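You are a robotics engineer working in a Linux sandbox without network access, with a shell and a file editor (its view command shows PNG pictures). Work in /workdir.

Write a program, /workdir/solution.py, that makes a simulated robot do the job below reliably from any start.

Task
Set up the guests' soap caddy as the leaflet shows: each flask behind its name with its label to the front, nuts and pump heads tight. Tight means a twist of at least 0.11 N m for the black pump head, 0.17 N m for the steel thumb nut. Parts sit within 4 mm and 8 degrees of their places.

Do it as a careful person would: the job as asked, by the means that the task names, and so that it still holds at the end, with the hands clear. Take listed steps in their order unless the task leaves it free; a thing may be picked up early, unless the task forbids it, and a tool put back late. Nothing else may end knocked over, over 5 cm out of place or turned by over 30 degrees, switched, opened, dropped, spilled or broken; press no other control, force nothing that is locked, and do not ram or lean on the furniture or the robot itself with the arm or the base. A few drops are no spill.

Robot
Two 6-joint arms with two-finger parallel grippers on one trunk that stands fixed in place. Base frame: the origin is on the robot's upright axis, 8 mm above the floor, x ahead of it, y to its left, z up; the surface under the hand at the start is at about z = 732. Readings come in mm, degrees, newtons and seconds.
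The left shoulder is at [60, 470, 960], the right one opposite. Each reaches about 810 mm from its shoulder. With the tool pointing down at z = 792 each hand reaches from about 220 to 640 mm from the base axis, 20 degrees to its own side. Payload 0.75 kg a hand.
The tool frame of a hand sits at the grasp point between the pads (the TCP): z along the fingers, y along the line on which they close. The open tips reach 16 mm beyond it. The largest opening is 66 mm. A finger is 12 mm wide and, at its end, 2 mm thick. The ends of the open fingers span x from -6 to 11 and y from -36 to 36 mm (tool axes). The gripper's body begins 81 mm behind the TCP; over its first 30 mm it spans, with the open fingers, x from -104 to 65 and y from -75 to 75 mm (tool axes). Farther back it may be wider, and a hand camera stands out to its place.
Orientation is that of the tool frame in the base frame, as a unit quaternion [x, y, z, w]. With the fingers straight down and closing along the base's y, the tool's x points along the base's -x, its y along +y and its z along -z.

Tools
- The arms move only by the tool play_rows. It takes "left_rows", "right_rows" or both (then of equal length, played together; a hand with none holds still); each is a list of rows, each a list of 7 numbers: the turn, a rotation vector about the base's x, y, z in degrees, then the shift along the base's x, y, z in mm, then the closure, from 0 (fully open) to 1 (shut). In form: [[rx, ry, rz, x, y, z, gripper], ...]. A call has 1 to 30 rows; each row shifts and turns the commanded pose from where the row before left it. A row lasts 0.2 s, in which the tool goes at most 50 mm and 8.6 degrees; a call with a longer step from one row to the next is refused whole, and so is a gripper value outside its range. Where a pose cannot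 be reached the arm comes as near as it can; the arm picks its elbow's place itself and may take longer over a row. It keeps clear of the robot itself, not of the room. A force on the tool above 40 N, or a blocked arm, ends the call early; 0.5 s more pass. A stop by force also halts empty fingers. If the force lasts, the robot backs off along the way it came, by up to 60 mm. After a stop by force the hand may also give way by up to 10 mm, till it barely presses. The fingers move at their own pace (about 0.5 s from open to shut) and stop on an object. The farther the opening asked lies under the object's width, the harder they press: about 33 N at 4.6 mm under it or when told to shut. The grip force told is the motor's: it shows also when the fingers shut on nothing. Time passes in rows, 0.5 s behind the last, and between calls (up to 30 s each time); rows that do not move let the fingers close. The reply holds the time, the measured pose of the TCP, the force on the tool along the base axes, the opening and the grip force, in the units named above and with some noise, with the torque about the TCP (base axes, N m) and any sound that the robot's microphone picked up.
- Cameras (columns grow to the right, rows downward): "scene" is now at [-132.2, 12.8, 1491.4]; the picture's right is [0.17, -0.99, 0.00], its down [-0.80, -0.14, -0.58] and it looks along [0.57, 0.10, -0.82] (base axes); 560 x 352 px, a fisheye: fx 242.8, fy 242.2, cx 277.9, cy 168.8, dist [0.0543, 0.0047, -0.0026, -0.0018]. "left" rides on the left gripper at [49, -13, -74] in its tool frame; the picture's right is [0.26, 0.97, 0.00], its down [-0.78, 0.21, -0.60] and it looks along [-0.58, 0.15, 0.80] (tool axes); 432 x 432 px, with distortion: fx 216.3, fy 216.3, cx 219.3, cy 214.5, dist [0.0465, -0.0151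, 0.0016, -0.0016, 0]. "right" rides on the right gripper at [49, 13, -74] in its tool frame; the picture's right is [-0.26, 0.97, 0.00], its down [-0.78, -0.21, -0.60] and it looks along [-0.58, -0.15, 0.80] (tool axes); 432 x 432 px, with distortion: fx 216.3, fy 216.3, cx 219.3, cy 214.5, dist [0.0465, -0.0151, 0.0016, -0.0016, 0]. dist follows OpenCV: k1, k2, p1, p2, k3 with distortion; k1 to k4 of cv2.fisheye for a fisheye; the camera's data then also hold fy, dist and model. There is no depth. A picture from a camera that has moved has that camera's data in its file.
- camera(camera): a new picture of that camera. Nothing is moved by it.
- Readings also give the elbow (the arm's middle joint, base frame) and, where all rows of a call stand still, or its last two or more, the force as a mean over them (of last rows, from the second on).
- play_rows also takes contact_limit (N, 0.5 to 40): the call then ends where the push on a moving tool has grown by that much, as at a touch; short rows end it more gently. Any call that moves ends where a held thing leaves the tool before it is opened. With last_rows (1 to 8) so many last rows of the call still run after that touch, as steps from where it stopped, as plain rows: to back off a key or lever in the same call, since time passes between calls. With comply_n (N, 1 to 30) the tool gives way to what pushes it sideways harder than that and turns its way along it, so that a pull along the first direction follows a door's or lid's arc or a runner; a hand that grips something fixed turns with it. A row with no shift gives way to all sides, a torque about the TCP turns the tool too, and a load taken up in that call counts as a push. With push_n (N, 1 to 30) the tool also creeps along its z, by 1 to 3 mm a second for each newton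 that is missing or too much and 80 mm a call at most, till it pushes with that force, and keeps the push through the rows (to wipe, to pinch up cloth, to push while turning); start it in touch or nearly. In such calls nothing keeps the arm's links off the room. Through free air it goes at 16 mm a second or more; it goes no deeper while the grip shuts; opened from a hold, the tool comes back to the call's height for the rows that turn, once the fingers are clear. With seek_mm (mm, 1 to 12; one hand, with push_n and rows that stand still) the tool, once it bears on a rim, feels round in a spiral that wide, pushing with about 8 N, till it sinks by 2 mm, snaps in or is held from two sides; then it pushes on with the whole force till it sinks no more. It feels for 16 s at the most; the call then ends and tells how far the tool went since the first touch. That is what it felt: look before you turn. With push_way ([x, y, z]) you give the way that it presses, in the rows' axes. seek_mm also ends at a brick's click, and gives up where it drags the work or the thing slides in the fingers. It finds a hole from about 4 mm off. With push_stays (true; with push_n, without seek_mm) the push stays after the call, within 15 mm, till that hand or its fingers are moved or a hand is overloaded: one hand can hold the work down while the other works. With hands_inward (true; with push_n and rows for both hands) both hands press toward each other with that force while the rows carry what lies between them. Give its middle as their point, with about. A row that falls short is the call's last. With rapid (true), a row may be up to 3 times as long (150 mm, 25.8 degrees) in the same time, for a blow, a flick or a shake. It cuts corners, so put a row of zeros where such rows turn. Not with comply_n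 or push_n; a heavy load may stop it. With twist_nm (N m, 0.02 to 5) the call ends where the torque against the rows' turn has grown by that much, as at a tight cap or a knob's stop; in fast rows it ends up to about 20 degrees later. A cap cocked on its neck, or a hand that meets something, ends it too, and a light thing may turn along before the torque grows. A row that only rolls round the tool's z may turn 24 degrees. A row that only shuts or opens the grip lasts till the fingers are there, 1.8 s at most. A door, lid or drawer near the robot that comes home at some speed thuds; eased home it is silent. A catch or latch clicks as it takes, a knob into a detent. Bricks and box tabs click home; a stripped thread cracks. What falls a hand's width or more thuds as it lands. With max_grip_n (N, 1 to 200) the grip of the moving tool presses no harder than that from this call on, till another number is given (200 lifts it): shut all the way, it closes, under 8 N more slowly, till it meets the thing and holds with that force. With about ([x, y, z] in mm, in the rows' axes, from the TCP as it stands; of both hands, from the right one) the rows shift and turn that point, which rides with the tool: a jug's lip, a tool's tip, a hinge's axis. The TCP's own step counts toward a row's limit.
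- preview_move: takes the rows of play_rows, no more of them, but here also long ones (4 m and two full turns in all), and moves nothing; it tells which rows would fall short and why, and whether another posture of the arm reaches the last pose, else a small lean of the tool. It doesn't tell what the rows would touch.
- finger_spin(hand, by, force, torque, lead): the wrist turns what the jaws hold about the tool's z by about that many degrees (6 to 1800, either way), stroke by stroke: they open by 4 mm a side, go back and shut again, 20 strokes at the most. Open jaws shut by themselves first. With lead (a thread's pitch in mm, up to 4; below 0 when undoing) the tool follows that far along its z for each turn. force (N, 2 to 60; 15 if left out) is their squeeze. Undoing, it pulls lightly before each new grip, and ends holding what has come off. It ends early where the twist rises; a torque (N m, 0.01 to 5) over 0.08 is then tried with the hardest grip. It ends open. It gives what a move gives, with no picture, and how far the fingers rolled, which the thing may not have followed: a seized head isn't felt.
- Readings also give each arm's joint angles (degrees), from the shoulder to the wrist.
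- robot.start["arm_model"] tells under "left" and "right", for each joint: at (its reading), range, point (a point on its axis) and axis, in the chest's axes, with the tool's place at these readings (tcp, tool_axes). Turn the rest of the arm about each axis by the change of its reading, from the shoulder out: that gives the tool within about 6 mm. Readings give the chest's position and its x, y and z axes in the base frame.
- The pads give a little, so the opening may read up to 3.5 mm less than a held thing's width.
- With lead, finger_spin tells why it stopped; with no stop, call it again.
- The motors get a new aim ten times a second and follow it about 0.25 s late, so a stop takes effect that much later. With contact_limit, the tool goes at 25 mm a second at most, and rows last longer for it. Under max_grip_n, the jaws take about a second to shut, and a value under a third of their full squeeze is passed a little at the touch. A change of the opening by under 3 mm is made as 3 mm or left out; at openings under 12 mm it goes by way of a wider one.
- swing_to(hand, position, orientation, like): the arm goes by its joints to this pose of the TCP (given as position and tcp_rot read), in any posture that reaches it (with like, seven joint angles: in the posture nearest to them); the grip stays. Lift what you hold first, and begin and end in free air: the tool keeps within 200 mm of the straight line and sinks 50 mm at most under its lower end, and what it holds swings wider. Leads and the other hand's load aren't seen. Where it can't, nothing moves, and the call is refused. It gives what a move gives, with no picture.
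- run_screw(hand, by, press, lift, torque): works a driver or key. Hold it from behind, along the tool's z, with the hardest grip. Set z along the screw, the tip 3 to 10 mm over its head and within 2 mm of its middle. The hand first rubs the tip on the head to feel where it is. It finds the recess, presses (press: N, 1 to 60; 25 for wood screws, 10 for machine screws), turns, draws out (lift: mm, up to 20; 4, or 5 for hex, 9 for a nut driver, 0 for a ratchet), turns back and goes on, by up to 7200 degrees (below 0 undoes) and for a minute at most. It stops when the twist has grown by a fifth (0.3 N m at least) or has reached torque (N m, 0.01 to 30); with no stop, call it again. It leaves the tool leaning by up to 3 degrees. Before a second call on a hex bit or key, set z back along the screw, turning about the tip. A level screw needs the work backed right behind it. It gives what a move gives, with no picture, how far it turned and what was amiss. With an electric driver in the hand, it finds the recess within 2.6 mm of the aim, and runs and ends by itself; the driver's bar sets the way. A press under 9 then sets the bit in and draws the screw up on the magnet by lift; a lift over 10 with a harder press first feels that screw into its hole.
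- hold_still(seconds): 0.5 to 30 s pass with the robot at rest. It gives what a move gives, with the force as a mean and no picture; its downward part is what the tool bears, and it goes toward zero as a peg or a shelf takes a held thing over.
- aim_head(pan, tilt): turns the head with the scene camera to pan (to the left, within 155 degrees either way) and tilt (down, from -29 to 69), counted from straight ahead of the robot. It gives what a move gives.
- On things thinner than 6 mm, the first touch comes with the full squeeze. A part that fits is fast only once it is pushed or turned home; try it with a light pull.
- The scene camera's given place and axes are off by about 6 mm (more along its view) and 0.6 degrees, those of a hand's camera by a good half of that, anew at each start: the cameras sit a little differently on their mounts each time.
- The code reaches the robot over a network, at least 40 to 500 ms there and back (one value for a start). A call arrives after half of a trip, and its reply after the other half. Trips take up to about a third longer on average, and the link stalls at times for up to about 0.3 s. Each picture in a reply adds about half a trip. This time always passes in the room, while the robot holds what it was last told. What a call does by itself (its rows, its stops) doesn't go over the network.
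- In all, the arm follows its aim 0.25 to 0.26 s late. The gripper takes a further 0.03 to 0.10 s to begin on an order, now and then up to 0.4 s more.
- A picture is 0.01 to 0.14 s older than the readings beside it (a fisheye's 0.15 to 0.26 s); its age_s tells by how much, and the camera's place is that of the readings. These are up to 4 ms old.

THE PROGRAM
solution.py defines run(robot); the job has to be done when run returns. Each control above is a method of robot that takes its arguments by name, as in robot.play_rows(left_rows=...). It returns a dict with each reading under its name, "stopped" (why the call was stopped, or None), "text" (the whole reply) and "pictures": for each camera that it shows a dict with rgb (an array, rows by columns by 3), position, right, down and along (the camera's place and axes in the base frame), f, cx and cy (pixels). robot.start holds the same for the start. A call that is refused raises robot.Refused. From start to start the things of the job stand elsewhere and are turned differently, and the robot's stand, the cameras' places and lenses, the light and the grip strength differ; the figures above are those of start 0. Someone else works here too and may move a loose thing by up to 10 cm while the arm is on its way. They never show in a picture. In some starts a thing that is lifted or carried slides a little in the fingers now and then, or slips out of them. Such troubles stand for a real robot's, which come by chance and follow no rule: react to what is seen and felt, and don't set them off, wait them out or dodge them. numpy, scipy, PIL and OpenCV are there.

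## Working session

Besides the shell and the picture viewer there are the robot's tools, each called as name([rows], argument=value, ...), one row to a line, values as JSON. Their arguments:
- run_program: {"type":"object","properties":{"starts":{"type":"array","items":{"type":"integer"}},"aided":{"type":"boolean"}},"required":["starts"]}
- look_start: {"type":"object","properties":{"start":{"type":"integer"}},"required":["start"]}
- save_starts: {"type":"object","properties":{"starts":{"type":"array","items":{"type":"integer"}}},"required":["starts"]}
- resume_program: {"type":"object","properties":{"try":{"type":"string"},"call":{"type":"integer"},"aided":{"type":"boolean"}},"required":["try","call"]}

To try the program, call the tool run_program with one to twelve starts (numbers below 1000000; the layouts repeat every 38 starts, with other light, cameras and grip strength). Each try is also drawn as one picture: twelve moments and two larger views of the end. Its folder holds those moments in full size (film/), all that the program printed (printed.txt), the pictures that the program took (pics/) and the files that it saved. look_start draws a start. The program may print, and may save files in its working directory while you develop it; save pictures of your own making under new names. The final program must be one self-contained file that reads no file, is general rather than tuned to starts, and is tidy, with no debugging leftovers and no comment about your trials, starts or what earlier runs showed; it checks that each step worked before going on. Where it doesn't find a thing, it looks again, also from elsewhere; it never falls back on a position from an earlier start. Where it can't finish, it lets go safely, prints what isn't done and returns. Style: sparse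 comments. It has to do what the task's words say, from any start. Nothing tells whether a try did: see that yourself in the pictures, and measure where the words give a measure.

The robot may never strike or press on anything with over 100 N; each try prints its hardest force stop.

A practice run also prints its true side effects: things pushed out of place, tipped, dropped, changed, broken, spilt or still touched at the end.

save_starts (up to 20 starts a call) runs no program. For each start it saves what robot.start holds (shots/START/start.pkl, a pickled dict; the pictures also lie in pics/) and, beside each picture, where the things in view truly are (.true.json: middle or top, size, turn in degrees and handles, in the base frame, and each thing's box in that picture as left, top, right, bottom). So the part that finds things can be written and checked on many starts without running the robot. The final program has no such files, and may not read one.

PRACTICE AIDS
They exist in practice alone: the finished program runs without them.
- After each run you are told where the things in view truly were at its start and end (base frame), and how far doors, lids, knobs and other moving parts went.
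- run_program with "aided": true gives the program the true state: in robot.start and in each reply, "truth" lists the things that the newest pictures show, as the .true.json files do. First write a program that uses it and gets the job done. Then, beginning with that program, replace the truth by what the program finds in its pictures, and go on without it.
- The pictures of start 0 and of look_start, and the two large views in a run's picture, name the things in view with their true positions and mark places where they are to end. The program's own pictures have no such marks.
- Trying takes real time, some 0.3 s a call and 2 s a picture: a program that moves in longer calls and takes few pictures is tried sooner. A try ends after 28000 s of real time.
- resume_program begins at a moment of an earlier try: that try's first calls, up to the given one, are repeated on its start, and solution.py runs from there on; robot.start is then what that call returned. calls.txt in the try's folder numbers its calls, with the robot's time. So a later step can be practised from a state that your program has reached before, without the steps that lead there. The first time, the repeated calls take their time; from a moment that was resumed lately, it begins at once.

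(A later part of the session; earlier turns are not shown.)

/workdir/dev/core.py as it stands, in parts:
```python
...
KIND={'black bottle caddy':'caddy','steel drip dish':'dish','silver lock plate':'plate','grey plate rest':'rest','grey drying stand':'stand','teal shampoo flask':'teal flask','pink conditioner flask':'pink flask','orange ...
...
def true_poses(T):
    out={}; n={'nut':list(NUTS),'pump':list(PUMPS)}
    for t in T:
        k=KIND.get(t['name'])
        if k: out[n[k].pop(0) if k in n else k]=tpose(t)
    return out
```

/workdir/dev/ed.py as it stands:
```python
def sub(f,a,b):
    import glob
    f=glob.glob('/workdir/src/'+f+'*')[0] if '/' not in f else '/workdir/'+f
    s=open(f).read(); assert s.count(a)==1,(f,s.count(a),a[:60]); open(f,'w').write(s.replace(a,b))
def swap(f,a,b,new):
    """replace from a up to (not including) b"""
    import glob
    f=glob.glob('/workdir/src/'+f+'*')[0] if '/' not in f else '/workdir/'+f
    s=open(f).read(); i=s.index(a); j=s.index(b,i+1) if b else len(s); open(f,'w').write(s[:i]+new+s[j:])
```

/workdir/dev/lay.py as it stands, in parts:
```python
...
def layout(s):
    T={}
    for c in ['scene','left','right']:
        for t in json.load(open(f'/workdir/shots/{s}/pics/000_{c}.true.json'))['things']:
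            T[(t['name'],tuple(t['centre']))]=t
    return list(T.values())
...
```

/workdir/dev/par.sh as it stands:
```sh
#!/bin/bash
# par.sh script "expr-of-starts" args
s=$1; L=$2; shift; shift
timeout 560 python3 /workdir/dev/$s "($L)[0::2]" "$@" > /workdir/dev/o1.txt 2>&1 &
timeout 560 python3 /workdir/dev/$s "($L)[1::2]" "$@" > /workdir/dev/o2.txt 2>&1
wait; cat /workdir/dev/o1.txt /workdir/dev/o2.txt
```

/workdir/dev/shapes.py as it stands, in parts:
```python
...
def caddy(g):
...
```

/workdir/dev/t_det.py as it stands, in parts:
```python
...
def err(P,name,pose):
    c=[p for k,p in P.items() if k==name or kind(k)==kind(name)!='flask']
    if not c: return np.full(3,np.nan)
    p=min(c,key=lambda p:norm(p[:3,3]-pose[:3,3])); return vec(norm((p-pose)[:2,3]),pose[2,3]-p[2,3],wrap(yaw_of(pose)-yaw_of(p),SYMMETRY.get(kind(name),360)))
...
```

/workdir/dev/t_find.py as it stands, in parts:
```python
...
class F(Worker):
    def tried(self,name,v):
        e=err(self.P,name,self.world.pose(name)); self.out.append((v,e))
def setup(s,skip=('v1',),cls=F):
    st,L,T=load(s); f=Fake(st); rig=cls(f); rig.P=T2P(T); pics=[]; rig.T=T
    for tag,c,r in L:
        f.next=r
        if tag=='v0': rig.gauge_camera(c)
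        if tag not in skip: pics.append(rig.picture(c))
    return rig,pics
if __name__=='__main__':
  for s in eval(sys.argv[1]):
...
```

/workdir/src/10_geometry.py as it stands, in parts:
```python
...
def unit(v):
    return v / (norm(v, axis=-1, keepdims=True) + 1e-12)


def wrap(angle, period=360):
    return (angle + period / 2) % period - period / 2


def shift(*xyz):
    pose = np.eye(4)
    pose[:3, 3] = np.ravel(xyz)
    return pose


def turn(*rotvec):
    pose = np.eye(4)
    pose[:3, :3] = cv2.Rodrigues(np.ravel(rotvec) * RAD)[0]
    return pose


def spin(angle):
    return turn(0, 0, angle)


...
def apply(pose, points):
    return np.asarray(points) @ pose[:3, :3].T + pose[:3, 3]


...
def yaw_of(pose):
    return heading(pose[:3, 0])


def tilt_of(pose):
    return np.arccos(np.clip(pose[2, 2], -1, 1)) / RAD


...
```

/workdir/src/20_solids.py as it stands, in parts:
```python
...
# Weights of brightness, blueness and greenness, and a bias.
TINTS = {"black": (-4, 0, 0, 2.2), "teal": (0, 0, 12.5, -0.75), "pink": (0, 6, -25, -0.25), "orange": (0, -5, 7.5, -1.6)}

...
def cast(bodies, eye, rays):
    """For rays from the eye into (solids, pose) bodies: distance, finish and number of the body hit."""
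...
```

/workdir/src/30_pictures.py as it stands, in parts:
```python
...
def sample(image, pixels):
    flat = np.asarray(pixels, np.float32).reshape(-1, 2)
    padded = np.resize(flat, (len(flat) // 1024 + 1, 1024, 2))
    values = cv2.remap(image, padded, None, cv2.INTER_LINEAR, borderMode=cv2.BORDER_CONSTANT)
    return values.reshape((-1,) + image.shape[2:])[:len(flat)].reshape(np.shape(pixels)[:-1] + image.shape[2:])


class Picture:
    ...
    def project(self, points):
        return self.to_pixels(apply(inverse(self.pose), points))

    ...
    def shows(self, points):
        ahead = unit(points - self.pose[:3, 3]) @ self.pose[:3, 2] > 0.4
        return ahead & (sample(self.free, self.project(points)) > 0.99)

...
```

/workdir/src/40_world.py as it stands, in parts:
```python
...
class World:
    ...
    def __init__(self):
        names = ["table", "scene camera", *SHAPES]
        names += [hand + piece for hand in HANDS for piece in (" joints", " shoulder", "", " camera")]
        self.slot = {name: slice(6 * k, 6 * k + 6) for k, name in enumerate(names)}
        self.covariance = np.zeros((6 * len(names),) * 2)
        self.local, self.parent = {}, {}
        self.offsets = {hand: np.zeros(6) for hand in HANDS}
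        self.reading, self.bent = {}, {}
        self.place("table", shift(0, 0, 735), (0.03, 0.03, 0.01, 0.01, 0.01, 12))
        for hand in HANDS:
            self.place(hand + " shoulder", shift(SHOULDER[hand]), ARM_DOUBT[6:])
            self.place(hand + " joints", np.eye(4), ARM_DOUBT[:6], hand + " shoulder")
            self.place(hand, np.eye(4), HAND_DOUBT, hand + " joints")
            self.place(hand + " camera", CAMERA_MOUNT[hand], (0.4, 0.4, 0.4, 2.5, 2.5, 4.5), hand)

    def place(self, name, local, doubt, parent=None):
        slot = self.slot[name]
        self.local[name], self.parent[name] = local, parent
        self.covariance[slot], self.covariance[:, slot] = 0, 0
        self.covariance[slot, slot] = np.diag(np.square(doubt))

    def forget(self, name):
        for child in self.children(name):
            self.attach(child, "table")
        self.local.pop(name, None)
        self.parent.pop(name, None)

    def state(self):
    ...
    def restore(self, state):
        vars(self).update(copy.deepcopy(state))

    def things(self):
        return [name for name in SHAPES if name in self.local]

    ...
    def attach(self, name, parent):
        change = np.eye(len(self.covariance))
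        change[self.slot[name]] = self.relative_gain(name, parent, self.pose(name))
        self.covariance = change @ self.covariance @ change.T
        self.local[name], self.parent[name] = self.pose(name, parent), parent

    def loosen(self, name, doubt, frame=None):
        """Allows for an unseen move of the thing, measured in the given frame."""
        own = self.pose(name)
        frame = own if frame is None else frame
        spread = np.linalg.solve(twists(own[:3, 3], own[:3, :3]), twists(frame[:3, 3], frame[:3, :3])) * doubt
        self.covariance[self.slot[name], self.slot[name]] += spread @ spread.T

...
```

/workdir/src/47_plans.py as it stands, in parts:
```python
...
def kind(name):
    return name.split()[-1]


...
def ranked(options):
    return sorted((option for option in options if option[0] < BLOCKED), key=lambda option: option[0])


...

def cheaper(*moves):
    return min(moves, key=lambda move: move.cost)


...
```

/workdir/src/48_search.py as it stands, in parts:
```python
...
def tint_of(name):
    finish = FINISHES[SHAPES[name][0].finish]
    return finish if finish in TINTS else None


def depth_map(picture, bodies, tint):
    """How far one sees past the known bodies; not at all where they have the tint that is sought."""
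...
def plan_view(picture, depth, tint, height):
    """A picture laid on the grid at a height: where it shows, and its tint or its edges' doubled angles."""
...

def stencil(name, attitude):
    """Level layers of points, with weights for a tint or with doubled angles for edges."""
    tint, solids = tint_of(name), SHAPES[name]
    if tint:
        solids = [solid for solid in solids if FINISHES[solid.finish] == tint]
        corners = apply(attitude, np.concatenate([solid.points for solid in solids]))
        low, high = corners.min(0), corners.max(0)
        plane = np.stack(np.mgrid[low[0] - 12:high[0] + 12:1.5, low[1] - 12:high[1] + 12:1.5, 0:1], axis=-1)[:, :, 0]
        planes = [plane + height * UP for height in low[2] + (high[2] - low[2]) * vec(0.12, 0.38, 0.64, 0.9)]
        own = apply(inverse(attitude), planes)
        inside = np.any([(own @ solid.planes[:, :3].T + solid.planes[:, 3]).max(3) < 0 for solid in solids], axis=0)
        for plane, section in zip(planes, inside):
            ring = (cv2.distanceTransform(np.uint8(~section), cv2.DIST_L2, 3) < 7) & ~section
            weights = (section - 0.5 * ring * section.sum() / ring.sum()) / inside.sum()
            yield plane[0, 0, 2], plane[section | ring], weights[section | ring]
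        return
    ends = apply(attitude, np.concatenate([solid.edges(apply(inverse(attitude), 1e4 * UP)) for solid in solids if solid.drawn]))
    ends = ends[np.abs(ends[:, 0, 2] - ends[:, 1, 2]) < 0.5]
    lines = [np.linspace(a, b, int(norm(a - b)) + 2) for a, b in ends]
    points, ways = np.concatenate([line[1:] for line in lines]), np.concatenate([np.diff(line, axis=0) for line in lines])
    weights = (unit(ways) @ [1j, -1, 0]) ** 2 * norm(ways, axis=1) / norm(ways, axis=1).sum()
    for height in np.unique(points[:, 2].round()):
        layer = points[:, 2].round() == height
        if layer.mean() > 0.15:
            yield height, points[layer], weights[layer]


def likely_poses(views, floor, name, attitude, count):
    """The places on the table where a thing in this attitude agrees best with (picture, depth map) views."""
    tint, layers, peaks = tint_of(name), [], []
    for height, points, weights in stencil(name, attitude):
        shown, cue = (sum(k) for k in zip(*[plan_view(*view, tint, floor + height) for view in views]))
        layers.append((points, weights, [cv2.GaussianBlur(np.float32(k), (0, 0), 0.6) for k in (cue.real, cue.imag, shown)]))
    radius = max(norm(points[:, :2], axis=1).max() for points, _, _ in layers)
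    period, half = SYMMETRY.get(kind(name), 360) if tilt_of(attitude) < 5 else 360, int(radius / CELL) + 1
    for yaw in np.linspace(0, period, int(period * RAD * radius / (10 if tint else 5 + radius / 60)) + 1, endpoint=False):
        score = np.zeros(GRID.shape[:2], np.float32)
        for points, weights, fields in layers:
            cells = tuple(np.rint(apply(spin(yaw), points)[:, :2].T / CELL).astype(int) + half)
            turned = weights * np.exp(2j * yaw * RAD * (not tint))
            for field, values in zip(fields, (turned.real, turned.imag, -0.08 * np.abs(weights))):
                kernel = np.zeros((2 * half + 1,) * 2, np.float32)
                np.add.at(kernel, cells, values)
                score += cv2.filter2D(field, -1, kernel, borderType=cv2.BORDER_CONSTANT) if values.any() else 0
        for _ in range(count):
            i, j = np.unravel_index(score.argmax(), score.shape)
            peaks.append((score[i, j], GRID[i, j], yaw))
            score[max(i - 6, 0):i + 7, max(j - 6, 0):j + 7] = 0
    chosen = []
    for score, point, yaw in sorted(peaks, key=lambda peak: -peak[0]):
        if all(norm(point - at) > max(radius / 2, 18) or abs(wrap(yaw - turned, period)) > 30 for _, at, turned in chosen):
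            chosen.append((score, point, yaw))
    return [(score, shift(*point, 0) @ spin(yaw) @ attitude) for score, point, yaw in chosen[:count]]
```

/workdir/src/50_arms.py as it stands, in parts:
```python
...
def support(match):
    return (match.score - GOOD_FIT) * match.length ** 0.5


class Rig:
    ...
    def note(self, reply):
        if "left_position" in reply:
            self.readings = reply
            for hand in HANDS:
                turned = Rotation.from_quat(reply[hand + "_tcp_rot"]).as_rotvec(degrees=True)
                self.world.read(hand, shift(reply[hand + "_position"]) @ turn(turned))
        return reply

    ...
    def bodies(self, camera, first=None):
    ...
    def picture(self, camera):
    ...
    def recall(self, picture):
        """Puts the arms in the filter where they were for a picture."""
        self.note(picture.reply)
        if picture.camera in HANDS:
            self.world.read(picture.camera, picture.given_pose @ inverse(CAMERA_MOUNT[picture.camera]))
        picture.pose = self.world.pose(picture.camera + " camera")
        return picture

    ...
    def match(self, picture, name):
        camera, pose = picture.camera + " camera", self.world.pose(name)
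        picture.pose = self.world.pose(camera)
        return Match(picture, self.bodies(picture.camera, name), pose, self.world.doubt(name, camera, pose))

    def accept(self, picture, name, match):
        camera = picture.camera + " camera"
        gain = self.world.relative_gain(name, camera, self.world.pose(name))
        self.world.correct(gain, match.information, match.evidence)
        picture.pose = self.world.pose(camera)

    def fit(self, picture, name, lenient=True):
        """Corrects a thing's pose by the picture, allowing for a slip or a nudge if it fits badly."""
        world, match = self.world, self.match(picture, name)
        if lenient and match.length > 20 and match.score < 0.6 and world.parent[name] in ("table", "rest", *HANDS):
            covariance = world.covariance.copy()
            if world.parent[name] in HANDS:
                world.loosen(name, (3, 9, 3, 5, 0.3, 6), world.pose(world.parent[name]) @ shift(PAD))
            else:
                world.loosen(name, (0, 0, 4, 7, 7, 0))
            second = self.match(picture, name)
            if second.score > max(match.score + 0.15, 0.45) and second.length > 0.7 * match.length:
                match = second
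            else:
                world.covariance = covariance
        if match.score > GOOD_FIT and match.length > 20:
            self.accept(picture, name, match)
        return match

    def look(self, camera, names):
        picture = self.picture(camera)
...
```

View /workdir/pics/m.png

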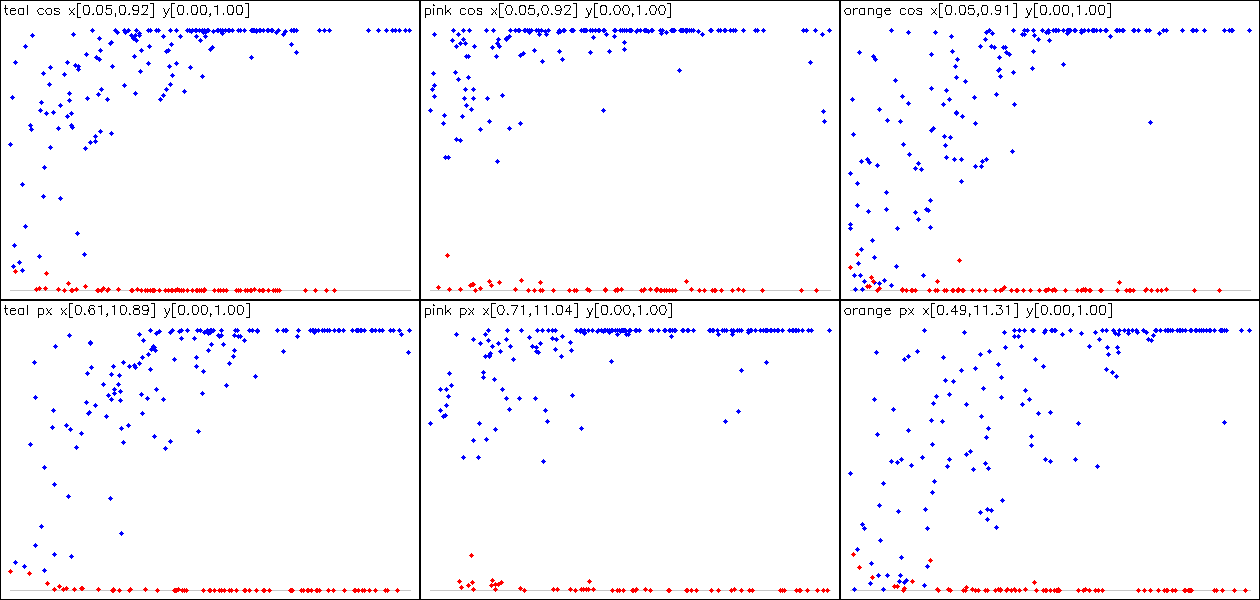

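```bash
cd /workdir/dev; python3 - <<'E'
from ed import *
sub('20','''TINTS = {"black": (-4, 0, 0, 2.2), "teal": (0, 0, 12.5, -0.75), "pink": (0, 6, -25, -0.25), "orange": (0, -5, 7.5, -1.6)}''',
'''TINTS = {"black": (-4, 0, 0, 2.2), "table": (1.5, 15, 0, 0.1),
         "teal": (0, 0, 12.5, -0.75), "pink": (0, 6, -25, -0.25), "orange": (0, -5, 7.5, -1.6)}''')
sub('40','''        self.reading, self.bent = {}, {}
''','''        self.reading, self.bent, self.labels, self.table_edge = {}, {}, {}, None
''')
sub('40','''        self.local.pop(name, None)
        self.parent.pop(name, None)
''','''        for record in (self.local, self.parent, self.labels):
            record.pop(name, None)
''')
sub('40','''    def loosen(self''','''    def note_label(self, flask, signs):
        """Adds up the signs of a label on a flask's four faces, and makes the likeliest face its front."""
        signs = self.labels.get(flask, vec(0.01, 0, 0, 0)) + signs
        face, change, slot = signs.argmax(), np.eye(len(self.covariance)), self.slot[flask]
        change[slot, slot] = np.kron(np.eye(2), spin(-90 * face)[:3, :3])
        self.covariance = change @ self.covariance @ change.T
        self.local[flask], self.labels[flask] = self.local[flask] @ spin(90 * face), np.roll(signs, -face)

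    def loosen(self''')
sub('48','''def stencil(''','''def table_edge(views, floor):
    """The outline of the table top."""
    shown, bare = (sum(k) for k in zip(*[plan_view(*view, "table", floor) for view in views]))
    bare = cv2.morphologyEx(np.uint8(bare > 0.45 * shown + 0.4), cv2.MORPH_OPEN, np.ones((7, 7)))
    return cv2.convexHull(GRID[bare > 0]) if bare.any() else None


def label_signs(picture, bodies, flask):
    """For each face of the first body: up to 1 if it shows a label, down to -1 if it is bare."""
    patch = np.stack(np.meshgrid(np.linspace(-11, 11, 5), -22.6, np.linspace(52, 92, 7)), axis=-1).reshape(-1, 3)
    eye, tint, signs = picture.pose[:3, 3], picture.tint(tint_of(flask)), np.zeros(4)
    for face in range(4):
        pose = bodies[0][1] @ spin(90 * face)
        points = apply(pose, patch)
        rays = unit(points - eye)
        facing = np.mean(rays @ pose[:3, 1])
        seen = picture.shows(points) & (cast(bodies, eye, rays)[0] > norm(points - eye, axis=1) - 3)
        if facing > 0.08 and seen.mean() > 0.3:
            sign = np.clip(1.25 - 5 * sample(tint, picture.project(points[seen])).mean(), -1, 1)
            signs[face] = sign * seen.mean() * np.clip(4 * facing - 0.7 if sign > 0 else 3 * facing - 0.2, 0, 1)
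    return signs


def stencil(''')
sub('48','(section - 0.5 * ring','(section - (0.8 if name in PUMPS else 0.5) * ring')
sub('48','def likely_poses(views, floor, name, attitude, count):','def likely_poses(views, floor, area, name, attitude, count):')
sub('48','''    for yaw in np.linspace(0, period''','''    allowed = cv2.fillConvexPoly(np.zeros(GRID.shape[:2], np.float32), np.int32((area - GRID[0, 0])[..., ::-1] / CELL), 1)
    for yaw in np.linspace(0, period''')
sub('48','''        for _ in range(count):
''','''        score *= allowed
        for _ in range(count):
''')
sub('50','''            self.accept(picture, name, match)
''','''            self.accept(picture, name, match)
            if name in FLASKS:
                world.note_label(name, label_signs(picture, self.bodies(picture.camera, name), name))
''')
E
cat > ../src/60_finder.py <<'E'
# ---------------------------------------------------------------- finding the things

BORNE_OUT = 0.09


def attitudes(name):
    """Groups of ways in which a thing may rest over the table, the likelier first."""
    if name in PUMPS:
        return [[shift(0, 0, 19) @ turn(0, 97, 0) @ spin(roll) for roll in (20, 160, 270)]]
    if name in FLASKS:
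        return [[np.eye(4)], [shift(0, 0, 22.5) @ turn(0, 90, 0)]]
    return [[shift(0, 0, REST_TOP)]] * (name == "plate") + [[np.eye(4)]]


class Finder(Rig):
    def views(self, pictures, tint):
        return [(picture, depth_map(picture, self.bodies(picture.camera), tint)) for picture in map(self.recall, pictures)]

    def weigh(self, pictures, name):
        """Fits a thing to earlier pictures, the most telling first, and tells how strongly they bear it out."""
        matches = [self.match(self.recall(picture), name) for picture in pictures]
        order = ranked((-support(match), picture) for match, picture in zip(matches, pictures) if match.length > 20)
        if order and order[0][0] < 0:
            matches = [self.fit(self.recall(picture), name, lenient=False) for _, picture in order]
        self.note(pictures[-1].reply)
        return sum(map(support, matches)) / (sum(match.length ** 0.5 for match in matches) + 8)

    def choose(self, pictures, name, holder, guesses, doubt):
        """Settles on the pose that the pictures bear out best, if they bear one out."""
        world = self.world
        world.forget(name)
        before = world.state()

        def trial(local):
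            world.place(name, local, np.zeros(6), holder)
            world.loosen(name, doubt, shift(world.pose(name)[:3, 3]))
            result = (self.weigh(pictures, name), world.local[name], world.state())
            self.tried(name, result[0])
            world.restore(before)
            return result

        results = sorted(map(trial, guesses), key=lambda result: -result[0])
        results += [trial(local) for score, local, _ in results[:2] if score > max(results[0][0] - 0.05, 0)]
        score, _, state = max(results, key=lambda result: result[0], default=(0, None, None))
        if score > BORNE_OUT:
            world.restore(state)
        return score > BORNE_OUT

    def search(self, pictures, name):
        world = self.world
        world.forget(name)
        if name in PUMPS and "stand" in world.local:
            for hole in [shift(x, 0, STAND_TOP) for x in SLOTS]:
                if vacant(world, world.pose("stand") @ hole) and self.choose(
                        pictures, name, "stand", [hole @ spin(yaw) for yaw in range(0, 360, 60)], (1, 1, 20, 1.5, 1.5, 0.5)):
                    return True
        if name == "rest" and world.local.get("plate", np.eye(4))[2, 3] > REST_TOP / 2 and world.parent["plate"] == "table":
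            world.place(name, shift(0, 0, -REST_TOP), (0.1, 0.1, 1, 2, 2, 0.1), "plate")
            world.attach(name, "table")
            return True
        # The hands' cameras are known well enough for a search only after they have seen the caddy.
        views = self.views(pictures if world.things() else pictures[:1], tint_of(name))
        for group in attitudes(name):
            doubt = (8, 8, 10, 5, 5, 4) if tilt_of(group[0]) > 5 else (0, 0, 10 if name in FLASKS else 3, 5, 5, 0.1)
            found = [pose for attitude in group
                     for pose in likely_poses(views, world.pose("table")[2, 3], world.table_edge, name, attitude, 4)]
            guesses = [local for score, local in found if score > 0.75 * max(score for score, _ in found)]
            if self.choose(pictures, name, "table", guesses, doubt if world.things() else (0, 0, 4, 25, 15, 0.1)):
                return True
        return False

    def take_stock(self, pictures):
        """Checks the known things against the pictures and searches them for the others."""
        world = self.world
        for name in ("caddy", *FLASKS, "plate", "rest", "dish", "leaflet", "stand", *PUMPS, *NUTS):
            if name == "caddy" or name == "plate":
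                world.table_edge = table_edge(self.views(pictures, "table"), world.pose("table")[2, 3])
            if name not in world.local:
                self.search(pictures, name)
E
python3 - <<'E'
from ed import *
sub('47','''def cheaper(''','''def vacant(world, pose, but=None):
    return all(norm(world.pose(name)[:3, 3] - pose[:3, 3]) > 20 for name in world.things() if name != but)


def cheaper(''')
swap('dev/t_find.py',"if __name__",None,'''class G(F):
    def search(rig,pics,name):
        rig.out=[]; ok=super().search(pics,name); w=rig.world
        if not rig.out: return ok
        v,e=max(rig.out,key=lambda k:k[0]); others=[k[0] for k in rig.out if abs(k[1][0]-e[0])>10 or abs(k[1][2]-e[2])>15]; x=''
        if ok and name!='caddy':
            p=rig.P['caddy']@w.pose(name,'caddy'); e=err(rig.P,name,p)
            if name in FLASKS: e[2]=wrap(yaw_of(p)-yaw_of(rig.P[name])); x=f' L{w.labels[name][0]-w.labels[name][1:].max():.1f}'
            if tilt_of(p)>30: t=[t for t in rig.T if t['tilt'] and 'pump' in t['name']][0]; x=f' LYING {apply(p,(0,-7,-25))-t["centre"]} {tilt_of(p)-t["tilt"]:.0f} {wrap(yaw_of(p)-t["yaw"]):.0f}'; e*=0
        rig.txt.append(f'{name[:2] if name in FLASKS else kind(name)[:2]} {v*100:.0f}'+(f'/{max(others)*100:.0f}' if others else '')+('' if ok else ' NO')+x+(f' e{e[0]:.0f},{e[2]:.0f}' if e[0]>(14 if name=='caddy' else 6) or abs(e[2])>5 else ''))
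        return ok
if __name__=='__main__':
  for s in eval(sys.argv[1]):
    rig,pics=setup(s,cls=G); rig.txt=[]; t0=time.time(); rig.take_stock(pics)
    print(s,'|'.join(rig.txt),f'{time.time()-t0:.0f}s',flush=True)
    pickle.dump(rig.world.state(),open(DIRS[s]+'/found.pkl','wb'))
''')
E
./par.sh t_find.py "[386,395,397,412,415,417,387,411,384,413]"
```

```text
Traceback (most recent call last):
  File "/workdir/dev/t_find.py", line 25, in <module>
    rig,pics=setup(s,cls=G); rig.txt=[]; t0=time.time(); rig.take_stock(pics)
                                                         ~~~~~~~~~~~~~~^^^^^^
  File "/workdir/src/60_finder.py", line 79, in take_stock
    self.search(pictures, name)
    ~~~~~~~~~~~^^^^^^^^^^^^^^^^
  File "/workdir/dev/t_find.py", line 14, in search
    rig.out=[]; ok=super().search(pics,name); w=rig.world
                   ~~~~~~~~~~~~~~^^^^^^^^^^^
  File "/workdir/src/60_finder.py", line 66, in search
    for pose in likely_poses(views, world.pose("table")[2, 3], world.table_edge, name, attitude, 4)]
                ~~~~~~~~~~~~^^^^^^^^^^^^^^^^^^^^^^^^^^^^^^^^^^^^^^^^^^^^^^^^^^^^^^^^^^^^^^^^^^^^^^^
  File "/workdir/src/48_search.py", line 94, in likely_poses
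    allowed = cv2.fillConvexPoly(np.zeros(GRID.shape[:2], np.float32), np.int32((area - GRID[0, 0])[..., ::-1] / CELL), 1)
                                                                                 ~~~~~^~~~~~~~~~~~
TypeError: unsupported operand type(s) for -: 'NoneType' and 'float'
Traceback (most recent call last):
  File "/workdir/dev/t_find.py", line 25, in <module>
    rig,pics=setup(s,cls=G); rig.txt=[]; t0=time.time(); rig.take_stock(pics)
                                                         ~~~~~~~~~~~~~~^^^^^^
  File "/workdir/src/60_finder.py", line 79, in take_stock
    self.search(pictures, name)
    ~~~~~~~~~~~^^^^^^^^^^^^^^^^
  File "/workdir/dev/t_find.py", line 14, in search
    rig.out=[]; ok=super().search(pics,name); w=rig.world
                   ~~~~~~~~~~~~~~^^^^^^^^^^^
  File "/workdir/src/60_finder.py", line 66, in search
    for pose in likely_poses(views, world.pose("table")[2, 3], world.table_edge, name, attitude, 4)]
                ~~~~~~~~~~~~^^^^^^^^^^^^^^^^^^^^^^^^^^^^^^^^^^^^^^^^^^^^^^^^^^^^^^^^^^^^^^^^^^^^^^^
  File "/workdir/src/48_search.py", line 94, in likely_poses
    allowed = cv2.fillConvexPoly(np.zeros(GRID.shape[:2], np.float32), np.int32((area - GRID[0, 0])[..., ::-1] / CELL), 1)
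                                                                                 ~~~~~^~~~~~~~~~~~
TypeError: unsupported operand type(s) for -: 'NoneType' and 'float'
```

```bash
cd /workdir/dev; python3 - <<'E'
from ed import *
sub('20','"table": (1.5, 15, 0, 0.1)','"bare": (1.5, 15, 0, 0.1)')
sub('48','plan_view(*view, "table", floor)','plan_view(*view, "bare", floor)')
sub('48','return cv2.convexHull(GRID[bare > 0]) if bare.any() else None','return cv2.convexHull(GRID[bare == bare.max()])')
sub('60','self.views(pictures, "table")','self.views(pictures, "bare")')
E
./par.sh t_find.py "[386,395,397,412,415,417,387,411,384,413]" 2>&1 | tail -20
```

```text
386 ca 21/-3|te 25/5 L4.1|pi 33 L1.5|or 32 L4.4|pl 38|di 38|le 17|st 30|pu 31/23|pu 30/28|pu 19/15 LYING [ 0.5  0.2 -0.7] 0 -3|nu 34|nu 33 67s
397 ca 25/-3|te 25 L2.6|pi 25 L1.5|or 26/6 L3.5|pl 37|di 34|le 25|st 34|pu 27/17|pu 29/23|pu -13/-13 NO e356,110|nu 34|nu 34 63s
415 ca 21/-4|te 20/3 L3.3|pi 31 L0.8|or 28 L3.6|pl 41|di 40|le 27|st 35|pu 32/22|pu 31/21|pu 27/24 LYING [ 1.2 -1.  -1.6] -0 5|nu 32|nu 31 61s
387 ca 22/-3|te 20/9 L4.7|pi 28/13 L0.0 e5,-90|or 28 L0.6|pl 40|di 33|le 22/-11|st 31|pu 21/18|pu 23/18|pu 31/23|nu 34|nu 31 49s
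384 ca 22/-5|te 20 L3.5|pi 24/8 L0.9|or 33/10 L1.1|pl 38|di 38|le 24|st 29|pu 28/19|pu 24/20|pu 22/16|nu 32|nu 31 51s
395 ca 19/-11|te 21 L4.0|pi 29 L0.0 e6,-91|or 29 L2.3|pl 40|di 37|le 24/-12|st 28|pu 26/22|pu 29/25|pu 17/15 LYING [-1.  -2.3 -3.3] 1 86|nu 32|nu 32 66s
412 ca 16/-10|te 22 L1.7|pi 28 L4.0|or 28 L4.7|pl 37|di 37/4|le 33|st 33|pu 27/21|pu 30/22|pu 23/16 LYING [ 0.1 -0.4 -0.2] 1 -2|nu 34|nu 33 67s
417 ca 21/-6|te 27/9 L4.0|pi 32/13 L5.0|or 29 L1.3|pl 41|di 41|le 29|st 31|pu 30/20|pu 32/23|pu 26/20 LYING [ 0.3  0.1 -2.9] -0 0|nu 35|nu 34 60s
411 ca 20/-6|te 21 L1.7 e1,5|pi 24 L0.1|or 25 L2.0|pl 38|di 38|le 25|st 31|pu 34/24|pu 32/23|pu 30/23|nu 33|nu 32 51s
413 ca 20/-1|te 33 L2.7|pi 32 L3.5|or 33 L2.2|pl 35|di 39|le 29|st 33|pu 35/22|pu 33/23|pu 31/25|nu 34|nu 32 49s
```

save_starts(starts=[77,115,153,191,229,267,43,81,119,157,195,233,51,89,127,165,203,241,71,109])

```text
shots/77: start.pkl, pics/000_scene.true.json, pics/000_right.true.json, pics/000_left.true.json
shots/115: start.pkl, pics/000_scene.true.json, pics/000_right.true.json, pics/000_left.true.json
shots/153: start.pkl, pics/000_scene.true.json, pics/000_right.true.json, pics/000_left.true.json
shots/191: start.pkl, pics/000_scene.true.json, pics/000_right.true.json, pics/000_left.true.json
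shots/229: start.pkl, pics/000_scene.true.json, pics/000_right.true.json, pics/000_left.true.json
shots/267: start.pkl, pics/000_scene.true.json, pics/000_right.true.json, pics/000_left.true.json
shots/43: start.pkl, pics/000_scene.true.json, pics/000_right.true.json, pics/000_left.true.json
shots/81: start.pkl, pics/000_scene.true.json, pics/000_right.true.json, pics/000_left.true.json
shots/119: start.pkl, pics/000_scene.true.json, pics/000_right.true.json, pics/000_left.true.json
shots/157: start.pkl, pics/000_scene.true.json, pics/000_right.true.json, pics/000_left.true.json
shots/195: start.pkl, pics/000_scene.true.json, pics/000_right.true.json, pics/000_left.true.json
shots/233: start.pkl, pics/000_scene.true.json, pics/000_right.true.json, pics/000_left.true.json
shots/51: start.pkl, pics/000_scene.true.json, pics/000_right.true.json, pics/000_left.true.json
shots/89: start.pkl, pics/000_scene.true.json, pics/000_right.true.json, pics/000_left.true.json
shots/127: start.pkl, pics/000_scene.true.json, pics/000_right.true.json, pics/000_left.true.json
shots/165: start.pkl, pics/000_scene.true.json, pics/000_right.true.json, pics/000_left.true.json
shots/203: start.pkl, pics/000_scene.true.json, pics/000_right.true.json, pics/000_left.true.json
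shots/241: start.pkl, pics/000_scene.true.json, pics/000_right.true.json, pics/000_left.true.json
shots/71: start.pkl, pics/000_scene.true.json, pics/000_right.true.json, pics/000_left.true.json
shots/109: start.pkl, pics/000_scene.true.json, pics/000_right.true.json, pics/000_left.true.json
```

save_starts(starts=[76,114,152,190,228,266,65,103,141,179,217,255,45,83,121,159,53,91,129,167])

```text
shots/76: start.pkl, pics/000_scene.true.json, pics/000_right.true.json, pics/000_left.true.json
shots/114: start.pkl, pics/000_scene.true.json, pics/000_right.true.json, pics/000_left.true.json
shots/152: start.pkl, pics/000_scene.true.json, pics/000_right.true.json, pics/000_left.true.json
shots/190: start.pkl, pics/000_scene.true.json, pics/000_right.true.json, pics/000_left.true.json
shots/228: start.pkl, pics/000_scene.true.json, pics/000_right.true.json, pics/000_left.true.json
shots/266: start.pkl, pics/000_scene.true.json, pics/000_right.true.json, pics/000_left.true.json
shots/65: start.pkl, pics/000_scene.true.json, pics/000_right.true.json, pics/000_left.true.json
shots/103: start.pkl, pics/000_scene.true.json, pics/000_right.true.json, pics/000_left.true.json
shots/141: start.pkl, pics/000_scene.true.json, pics/000_right.true.json, pics/000_left.true.json
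shots/179: start.pkl, pics/000_scene.true.json, pics/000_right.true.json, pics/000_left.true.json
shots/217: start.pkl, pics/000_scene.true.json, pics/000_right.true.json, pics/000_left.true.json
shots/255: start.pkl, pics/000_scene.true.json, pics/000_right.true.json, pics/000_left.true.json
shots/45: start.pkl, pics/000_scene.true.json, pics/000_right.true.json, pics/000_left.true.json
shots/83: start.pkl, pics/000_scene.true.json, pics/000_right.true.json, pics/000_left.true.json
shots/121: start.pkl, pics/000_scene.true.json, pics/000_right.true.json, pics/000_left.true.json
shots/159: start.pkl, pics/000_scene.true.json, pics/000_right.true.json, pics/000_left.true.json
shots/53: start.pkl, pics/000_scene.true.json, pics/000_right.true.json, pics/000_left.true.json
shots/91: start.pkl, pics/000_scene.true.json, pics/000_right.true.json, pics/000_left.true.json
shots/129: start.pkl, pics/000_scene.true.json, pics/000_right.true.json, pics/000_left.true.json
shots/167: start.pkl, pics/000_scene.true.json, pics/000_right.true.json, pics/000_left.true.json
```

```bash
cd /workdir/dev; python3 - <<'E'
from core import *
from lay import layout
import os
S=sorted(int(k) for k in os.listdir('/workdir/shots'))
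for l in (1,5,13,33,0,27,7,15):
    print(l,[(s,*true_poses(layout(s))['caddy'][:2,3].astype(int).tolist(),sum(bool(t['tilt']) for t in layout(s) if t['name'] in KIND)) for s in S if s%38==l])
E
```

```text
1 [(1, 388, -113, 0), (39, 442, -67, 0), (77, 442, -67, 0), (115, 388, -112, 0), (153, 388, -112, 0), (191, 442, -67, 0), (229, 388, -112, 0), (267, 442, -67, 0)]
5 [(5, 434, -70, 0), (43, 434, -70, 0), (81, 492, -286, 0), (119, 434, -70, 0), (157, 492, -286, 0), (195, 492, -286, 0), (233, 434, -70, 0)]
13 [(13, 399, 27, 0), (51, 449, 23, 0), (89, 449, 23, 0), (127, 449, 23, 0), (165, 449, 23, 0), (203, 399, 27, 0), (241, 399, 27, 0)]
33 [(33, 392, -10, 0), (71, 392, -10, 0), (109, 392, -10, 0)]
0 [(0, 545, -6, 0), (38, 485, -100, 0), (76, 545, -6, 0), (114, 485, -100, 0), (152, 485, -100, 0), (190, 485, -100, 0), (228, 545, -6, 0), (266, 485, -100, 0)]
27 [(27, 545, -71, 0), (65, 545, -71, 0), (103, 545, -71, 0), (141, 545, -71, 0), (179, 545, -71, 0), (217, 545, -71, 0), (255, 545, -71, 0)]
7 [(7, 519, 148, 0), (45, 519, 148, 0), (83, 519, 148, 0), (121, 519, 148, 0), (159, 519, 148, 0)]
15 [(15, 496, 20, 1), (53, 496, 20, 1), (91, 496, 20, 1), (129, 496, 20, 1), (167, 496, 20, 1)]
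```

```bash
cd /workdir/dev; python3 - <<'E'
from core import *
from lay import layout
for s in (81,5,38):
    print(s,[(k[:6],*p[:2,3].astype(int).tolist(),round(yaw_of(p))) for k,p in true_poses(layout(s)).items()])
E
```

```text
81 [('caddy', 492, -286, -116), ('dish', 430, 169, -102), ('teal f', 644, -125, -116), ('pink f', 631, -32, 165), ('orange', 472, -93, 163), ('plate', 287, -263, -80), ('first ', 378, -505, 86), ('second', 253, -448, -131), ('first ', 474, -521, -76), ('second', 489, -582, -76), ('third ', 504, -642, -76), ('rest', 287, -263, -80), ('stand', 490, -582, -76)]
5 [('caddy', 434, -70, -116), ('dish', 372, 385, -102), ('teal f', 586, 91, -116), ('pink f', 573, 184, 165), ('orange', 414, 123, 163), ('plate', 229, -47, -80), ('first ', 319, -289, 86), ('first ', 416, -305, -76), ('second', 431, -366, -76), ('third ', 446, -426, -76), ('stand', 432, -366, -76), ('rest', 229, -47, -80)]
38 [('caddy', 485, -100, 71), ('dish', 321, 293, 140), ('teal f', 435, 212, 75), ('pink f', 462, 297, 15), ('orange', 436, 84, -94), ('plate', 305, -84, -116), ('first ', 253, -288, -121), ('second', 276, -368, -95), ('first ', 449, -349, -114), ('second', 424, -406, -114), ('third ', 399, -462, -114), ('stand', 425, -406, -114), ('rest', 305, -84, -116)]
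```

View /workdir/shots/81/pics/000_scene.png

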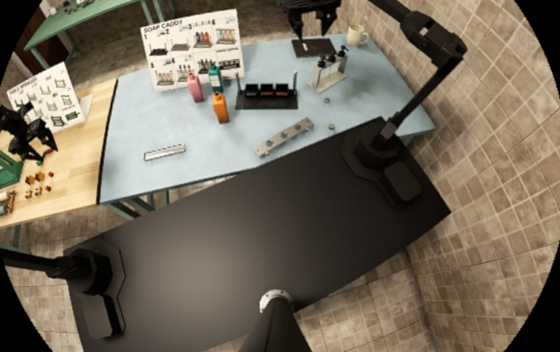

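save_starts(starts=[40,41,42,46,47,48,49,50,52,54,56,57,58,59,60,61,62,63,64,66])

```text
shots/40: start.pkl, pics/000_scene.true.json, pics/000_right.true.json, pics/000_left.true.json
shots/41: start.pkl, pics/000_scene.true.json, pics/000_right.true.json, pics/000_left.true.json
shots/42: start.pkl, pics/000_scene.true.json, pics/000_right.true.json, pics/000_left.true.json
shots/46: start.pkl, pics/000_scene.true.json, pics/000_right.true.json, pics/000_left.true.json
shots/47: start.pkl, pics/000_scene.true.json, pics/000_right.true.json, pics/000_left.true.json
shots/48: start.pkl, pics/000_scene.true.json, pics/000_right.true.json, pics/000_left.true.json
shots/49: start.pkl, pics/000_scene.true.json, pics/000_right.true.json, pics/000_left.true.json
shots/50: start.pkl, pics/000_scene.true.json, pics/000_right.true.json, pics/000_left.true.json
shots/52: start.pkl, pics/000_scene.true.json, pics/000_right.true.json, pics/000_left.true.json
shots/54: start.pkl, pics/000_scene.true.json, pics/000_right.true.json, pics/000_left.true.json
shots/56: start.pkl, pics/000_scene.true.json, pics/000_right.true.json, pics/000_left.true.json
shots/57: start.pkl, pics/000_scene.true.json, pics/000_right.true.json, pics/000_left.true.json
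shots/58: start.pkl, pics/000_scene.true.json, pics/000_right.true.json, pics/000_left.true.json
shots/59: start.pkl, pics/000_scene.true.json, pics/000_right.true.json, pics/000_left.true.json
shots/60: start.pkl, pics/000_scene.true.json, pics/000_right.true.json, pics/000_left.true.json
shots/61: start.pkl, pics/000_scene.true.json, pics/000_right.true.json, pics/000_left.true.json
shots/62: start.pkl, pics/000_scene.true.json, pics/000_right.true.json, pics/000_left.true.json
shots/63: start.pkl, pics/000_scene.true.json, pics/000_right.true.json, pics/000_left.true.json
shots/64: start.pkl, pics/000_scene.true.json, pics/000_right.true.json, pics/000_left.true.json
shots/66: start.pkl, pics/000_scene.true.json, pics/000_right.true.json, pics/000_left.true.json
```

save_starts(starts=[67,68,69,72,73,74,75,78,79,80,84,85,86,87,88,90,92,94,95,96])

```text
shots/67: start.pkl, pics/000_scene.true.json, pics/000_right.true.json, pics/000_left.true.json
shots/68: start.pkl, pics/000_scene.true.json, pics/000_right.true.json, pics/000_left.true.json
shots/69: start.pkl, pics/000_scene.true.json, pics/000_right.true.json, pics/000_left.true.json
shots/72: start.pkl, pics/000_scene.true.json, pics/000_right.true.json, pics/000_left.true.json
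shots/73: start.pkl, pics/000_scene.true.json, pics/000_right.true.json, pics/000_left.true.json
shots/74: start.pkl, pics/000_scene.true.json, pics/000_right.true.json, pics/000_left.true.json
shots/75: start.pkl, pics/000_scene.true.json, pics/000_right.true.json, pics/000_left.true.json
shots/78: start.pkl, pics/000_scene.true.json, pics/000_right.true.json, pics/000_left.true.json
shots/79: start.pkl, pics/000_scene.true.json, pics/000_right.true.json, pics/000_left.true.json
shots/80: start.pkl, pics/000_scene.true.json, pics/000_right.true.json, pics/000_left.true.json
shots/84: start.pkl, pics/000_scene.true.json, pics/000_right.true.json, pics/000_left.true.json
shots/85: start.pkl, pics/000_scene.true.json, pics/000_right.true.json, pics/000_left.true.json
shots/86: start.pkl, pics/000_scene.true.json, pics/000_right.true.json, pics/000_left.true.json
shots/87: start.pkl, pics/000_scene.true.json, pics/000_right.true.json, pics/000_left.true.json
shots/88: start.pkl, pics/000_scene.true.json, pics/000_right.true.json, pics/000_left.true.json
shots/90: start.pkl, pics/000_scene.true.json, pics/000_right.true.json, pics/000_left.true.json
shots/92: start.pkl, pics/000_scene.true.json, pics/000_right.true.json, pics/000_left.true.json
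shots/94: start.pkl, pics/000_scene.true.json, pics/000_right.true.json, pics/000_left.true.json
shots/95: start.pkl, pics/000_scene.true.json, pics/000_right.true.json, pics/000_left.true.json
shots/96: start.pkl, pics/000_scene.true.json, pics/000_right.true.json, pics/000_left.true.json
```

save_starts(starts=[97,98,99,100,101,102,104,105,106,107,110,111,112,113,126,130,132,134,135,136])

```text
shots/97: start.pkl, pics/000_scene.true.json, pics/000_right.true.json, pics/000_left.true.json
shots/98: start.pkl, pics/000_scene.true.json, pics/000_right.true.json, pics/000_left.true.json
shots/99: start.pkl, pics/000_scene.true.json, pics/000_right.true.json, pics/000_left.true.json
shots/100: start.pkl, pics/000_scene.true.json, pics/000_right.true.json, pics/000_left.true.json
shots/101: start.pkl, pics/000_scene.true.json, pics/000_right.true.json, pics/000_left.true.json
shots/102: start.pkl, pics/000_scene.true.json, pics/000_right.true.json, pics/000_left.true.json
shots/104: start.pkl, pics/000_scene.true.json, pics/000_right.true.json, pics/000_left.true.json
shots/105: start.pkl, pics/000_scene.true.json, pics/000_right.true.json, pics/000_left.true.json
shots/106: start.pkl, pics/000_scene.true.json, pics/000_right.true.json, pics/000_left.true.json
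shots/107: start.pkl, pics/000_scene.true.json, pics/000_right.true.json, pics/000_left.true.json
shots/110: start.pkl, pics/000_scene.true.json, pics/000_right.true.json, pics/000_left.true.json
shots/111: start.pkl, pics/000_scene.true.json, pics/000_right.true.json, pics/000_left.true.json
shots/112: start.pkl, pics/000_scene.true.json, pics/000_right.true.json, pics/000_left.true.json
shots/113: start.pkl, pics/000_scene.true.json, pics/000_right.true.json, pics/000_left.true.json
shots/126: start.pkl, pics/000_scene.true.json, pics/000_right.true.json, pics/000_left.true.json
shots/130: start.pkl, pics/000_scene.true.json, pics/000_right.true.json, pics/000_left.true.json
shots/132: start.pkl, pics/000_scene.true.json, pics/000_right.true.json, pics/000_left.true.json
shots/134: start.pkl, pics/000_scene.true.json, pics/000_right.true.json, pics/000_left.true.json
shots/135: start.pkl, pics/000_scene.true.json, pics/000_right.true.json, pics/000_left.true.json
shots/136: start.pkl, pics/000_scene.true.json, pics/000_right.true.json, pics/000_left.true.json
```

```bash
cd /workdir/dev; cat > variants.py <<'E'
from core import *
from lay import layout
import os
S=sorted(int(k) for k in os.listdir('/workdir/shots')); V={}
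for s in S:
    P=true_poses(layout(s)); k=P['caddy'][:2,3]
    L=V.setdefault(s%38,[])
    if all(norm(k-q)>5 for _,q in L): L.append((s,k))
if __name__=='__main__':
    for l,L in V.items():
        if len(L)>1: print(l,[(s,*k.astype(int).tolist()) for s,k in L])
E
python3 variants.py
```

```text
0 [(0, 545, -6), (38, 485, -100)]
1 [(1, 388, -113), (39, 442, -67)]
5 [(5, 434, -70), (81, 492, -286)]
13 [(13, 399, 27), (51, 449, 23)]
16 [(16, 404, 64), (54, 452, 12)]
21 [(21, 504, 8), (97, 448, 51)]
25 [(25, 522, -39), (63, 470, 8)]
28 [(28, 461, 61), (66, 473, -38)]
```

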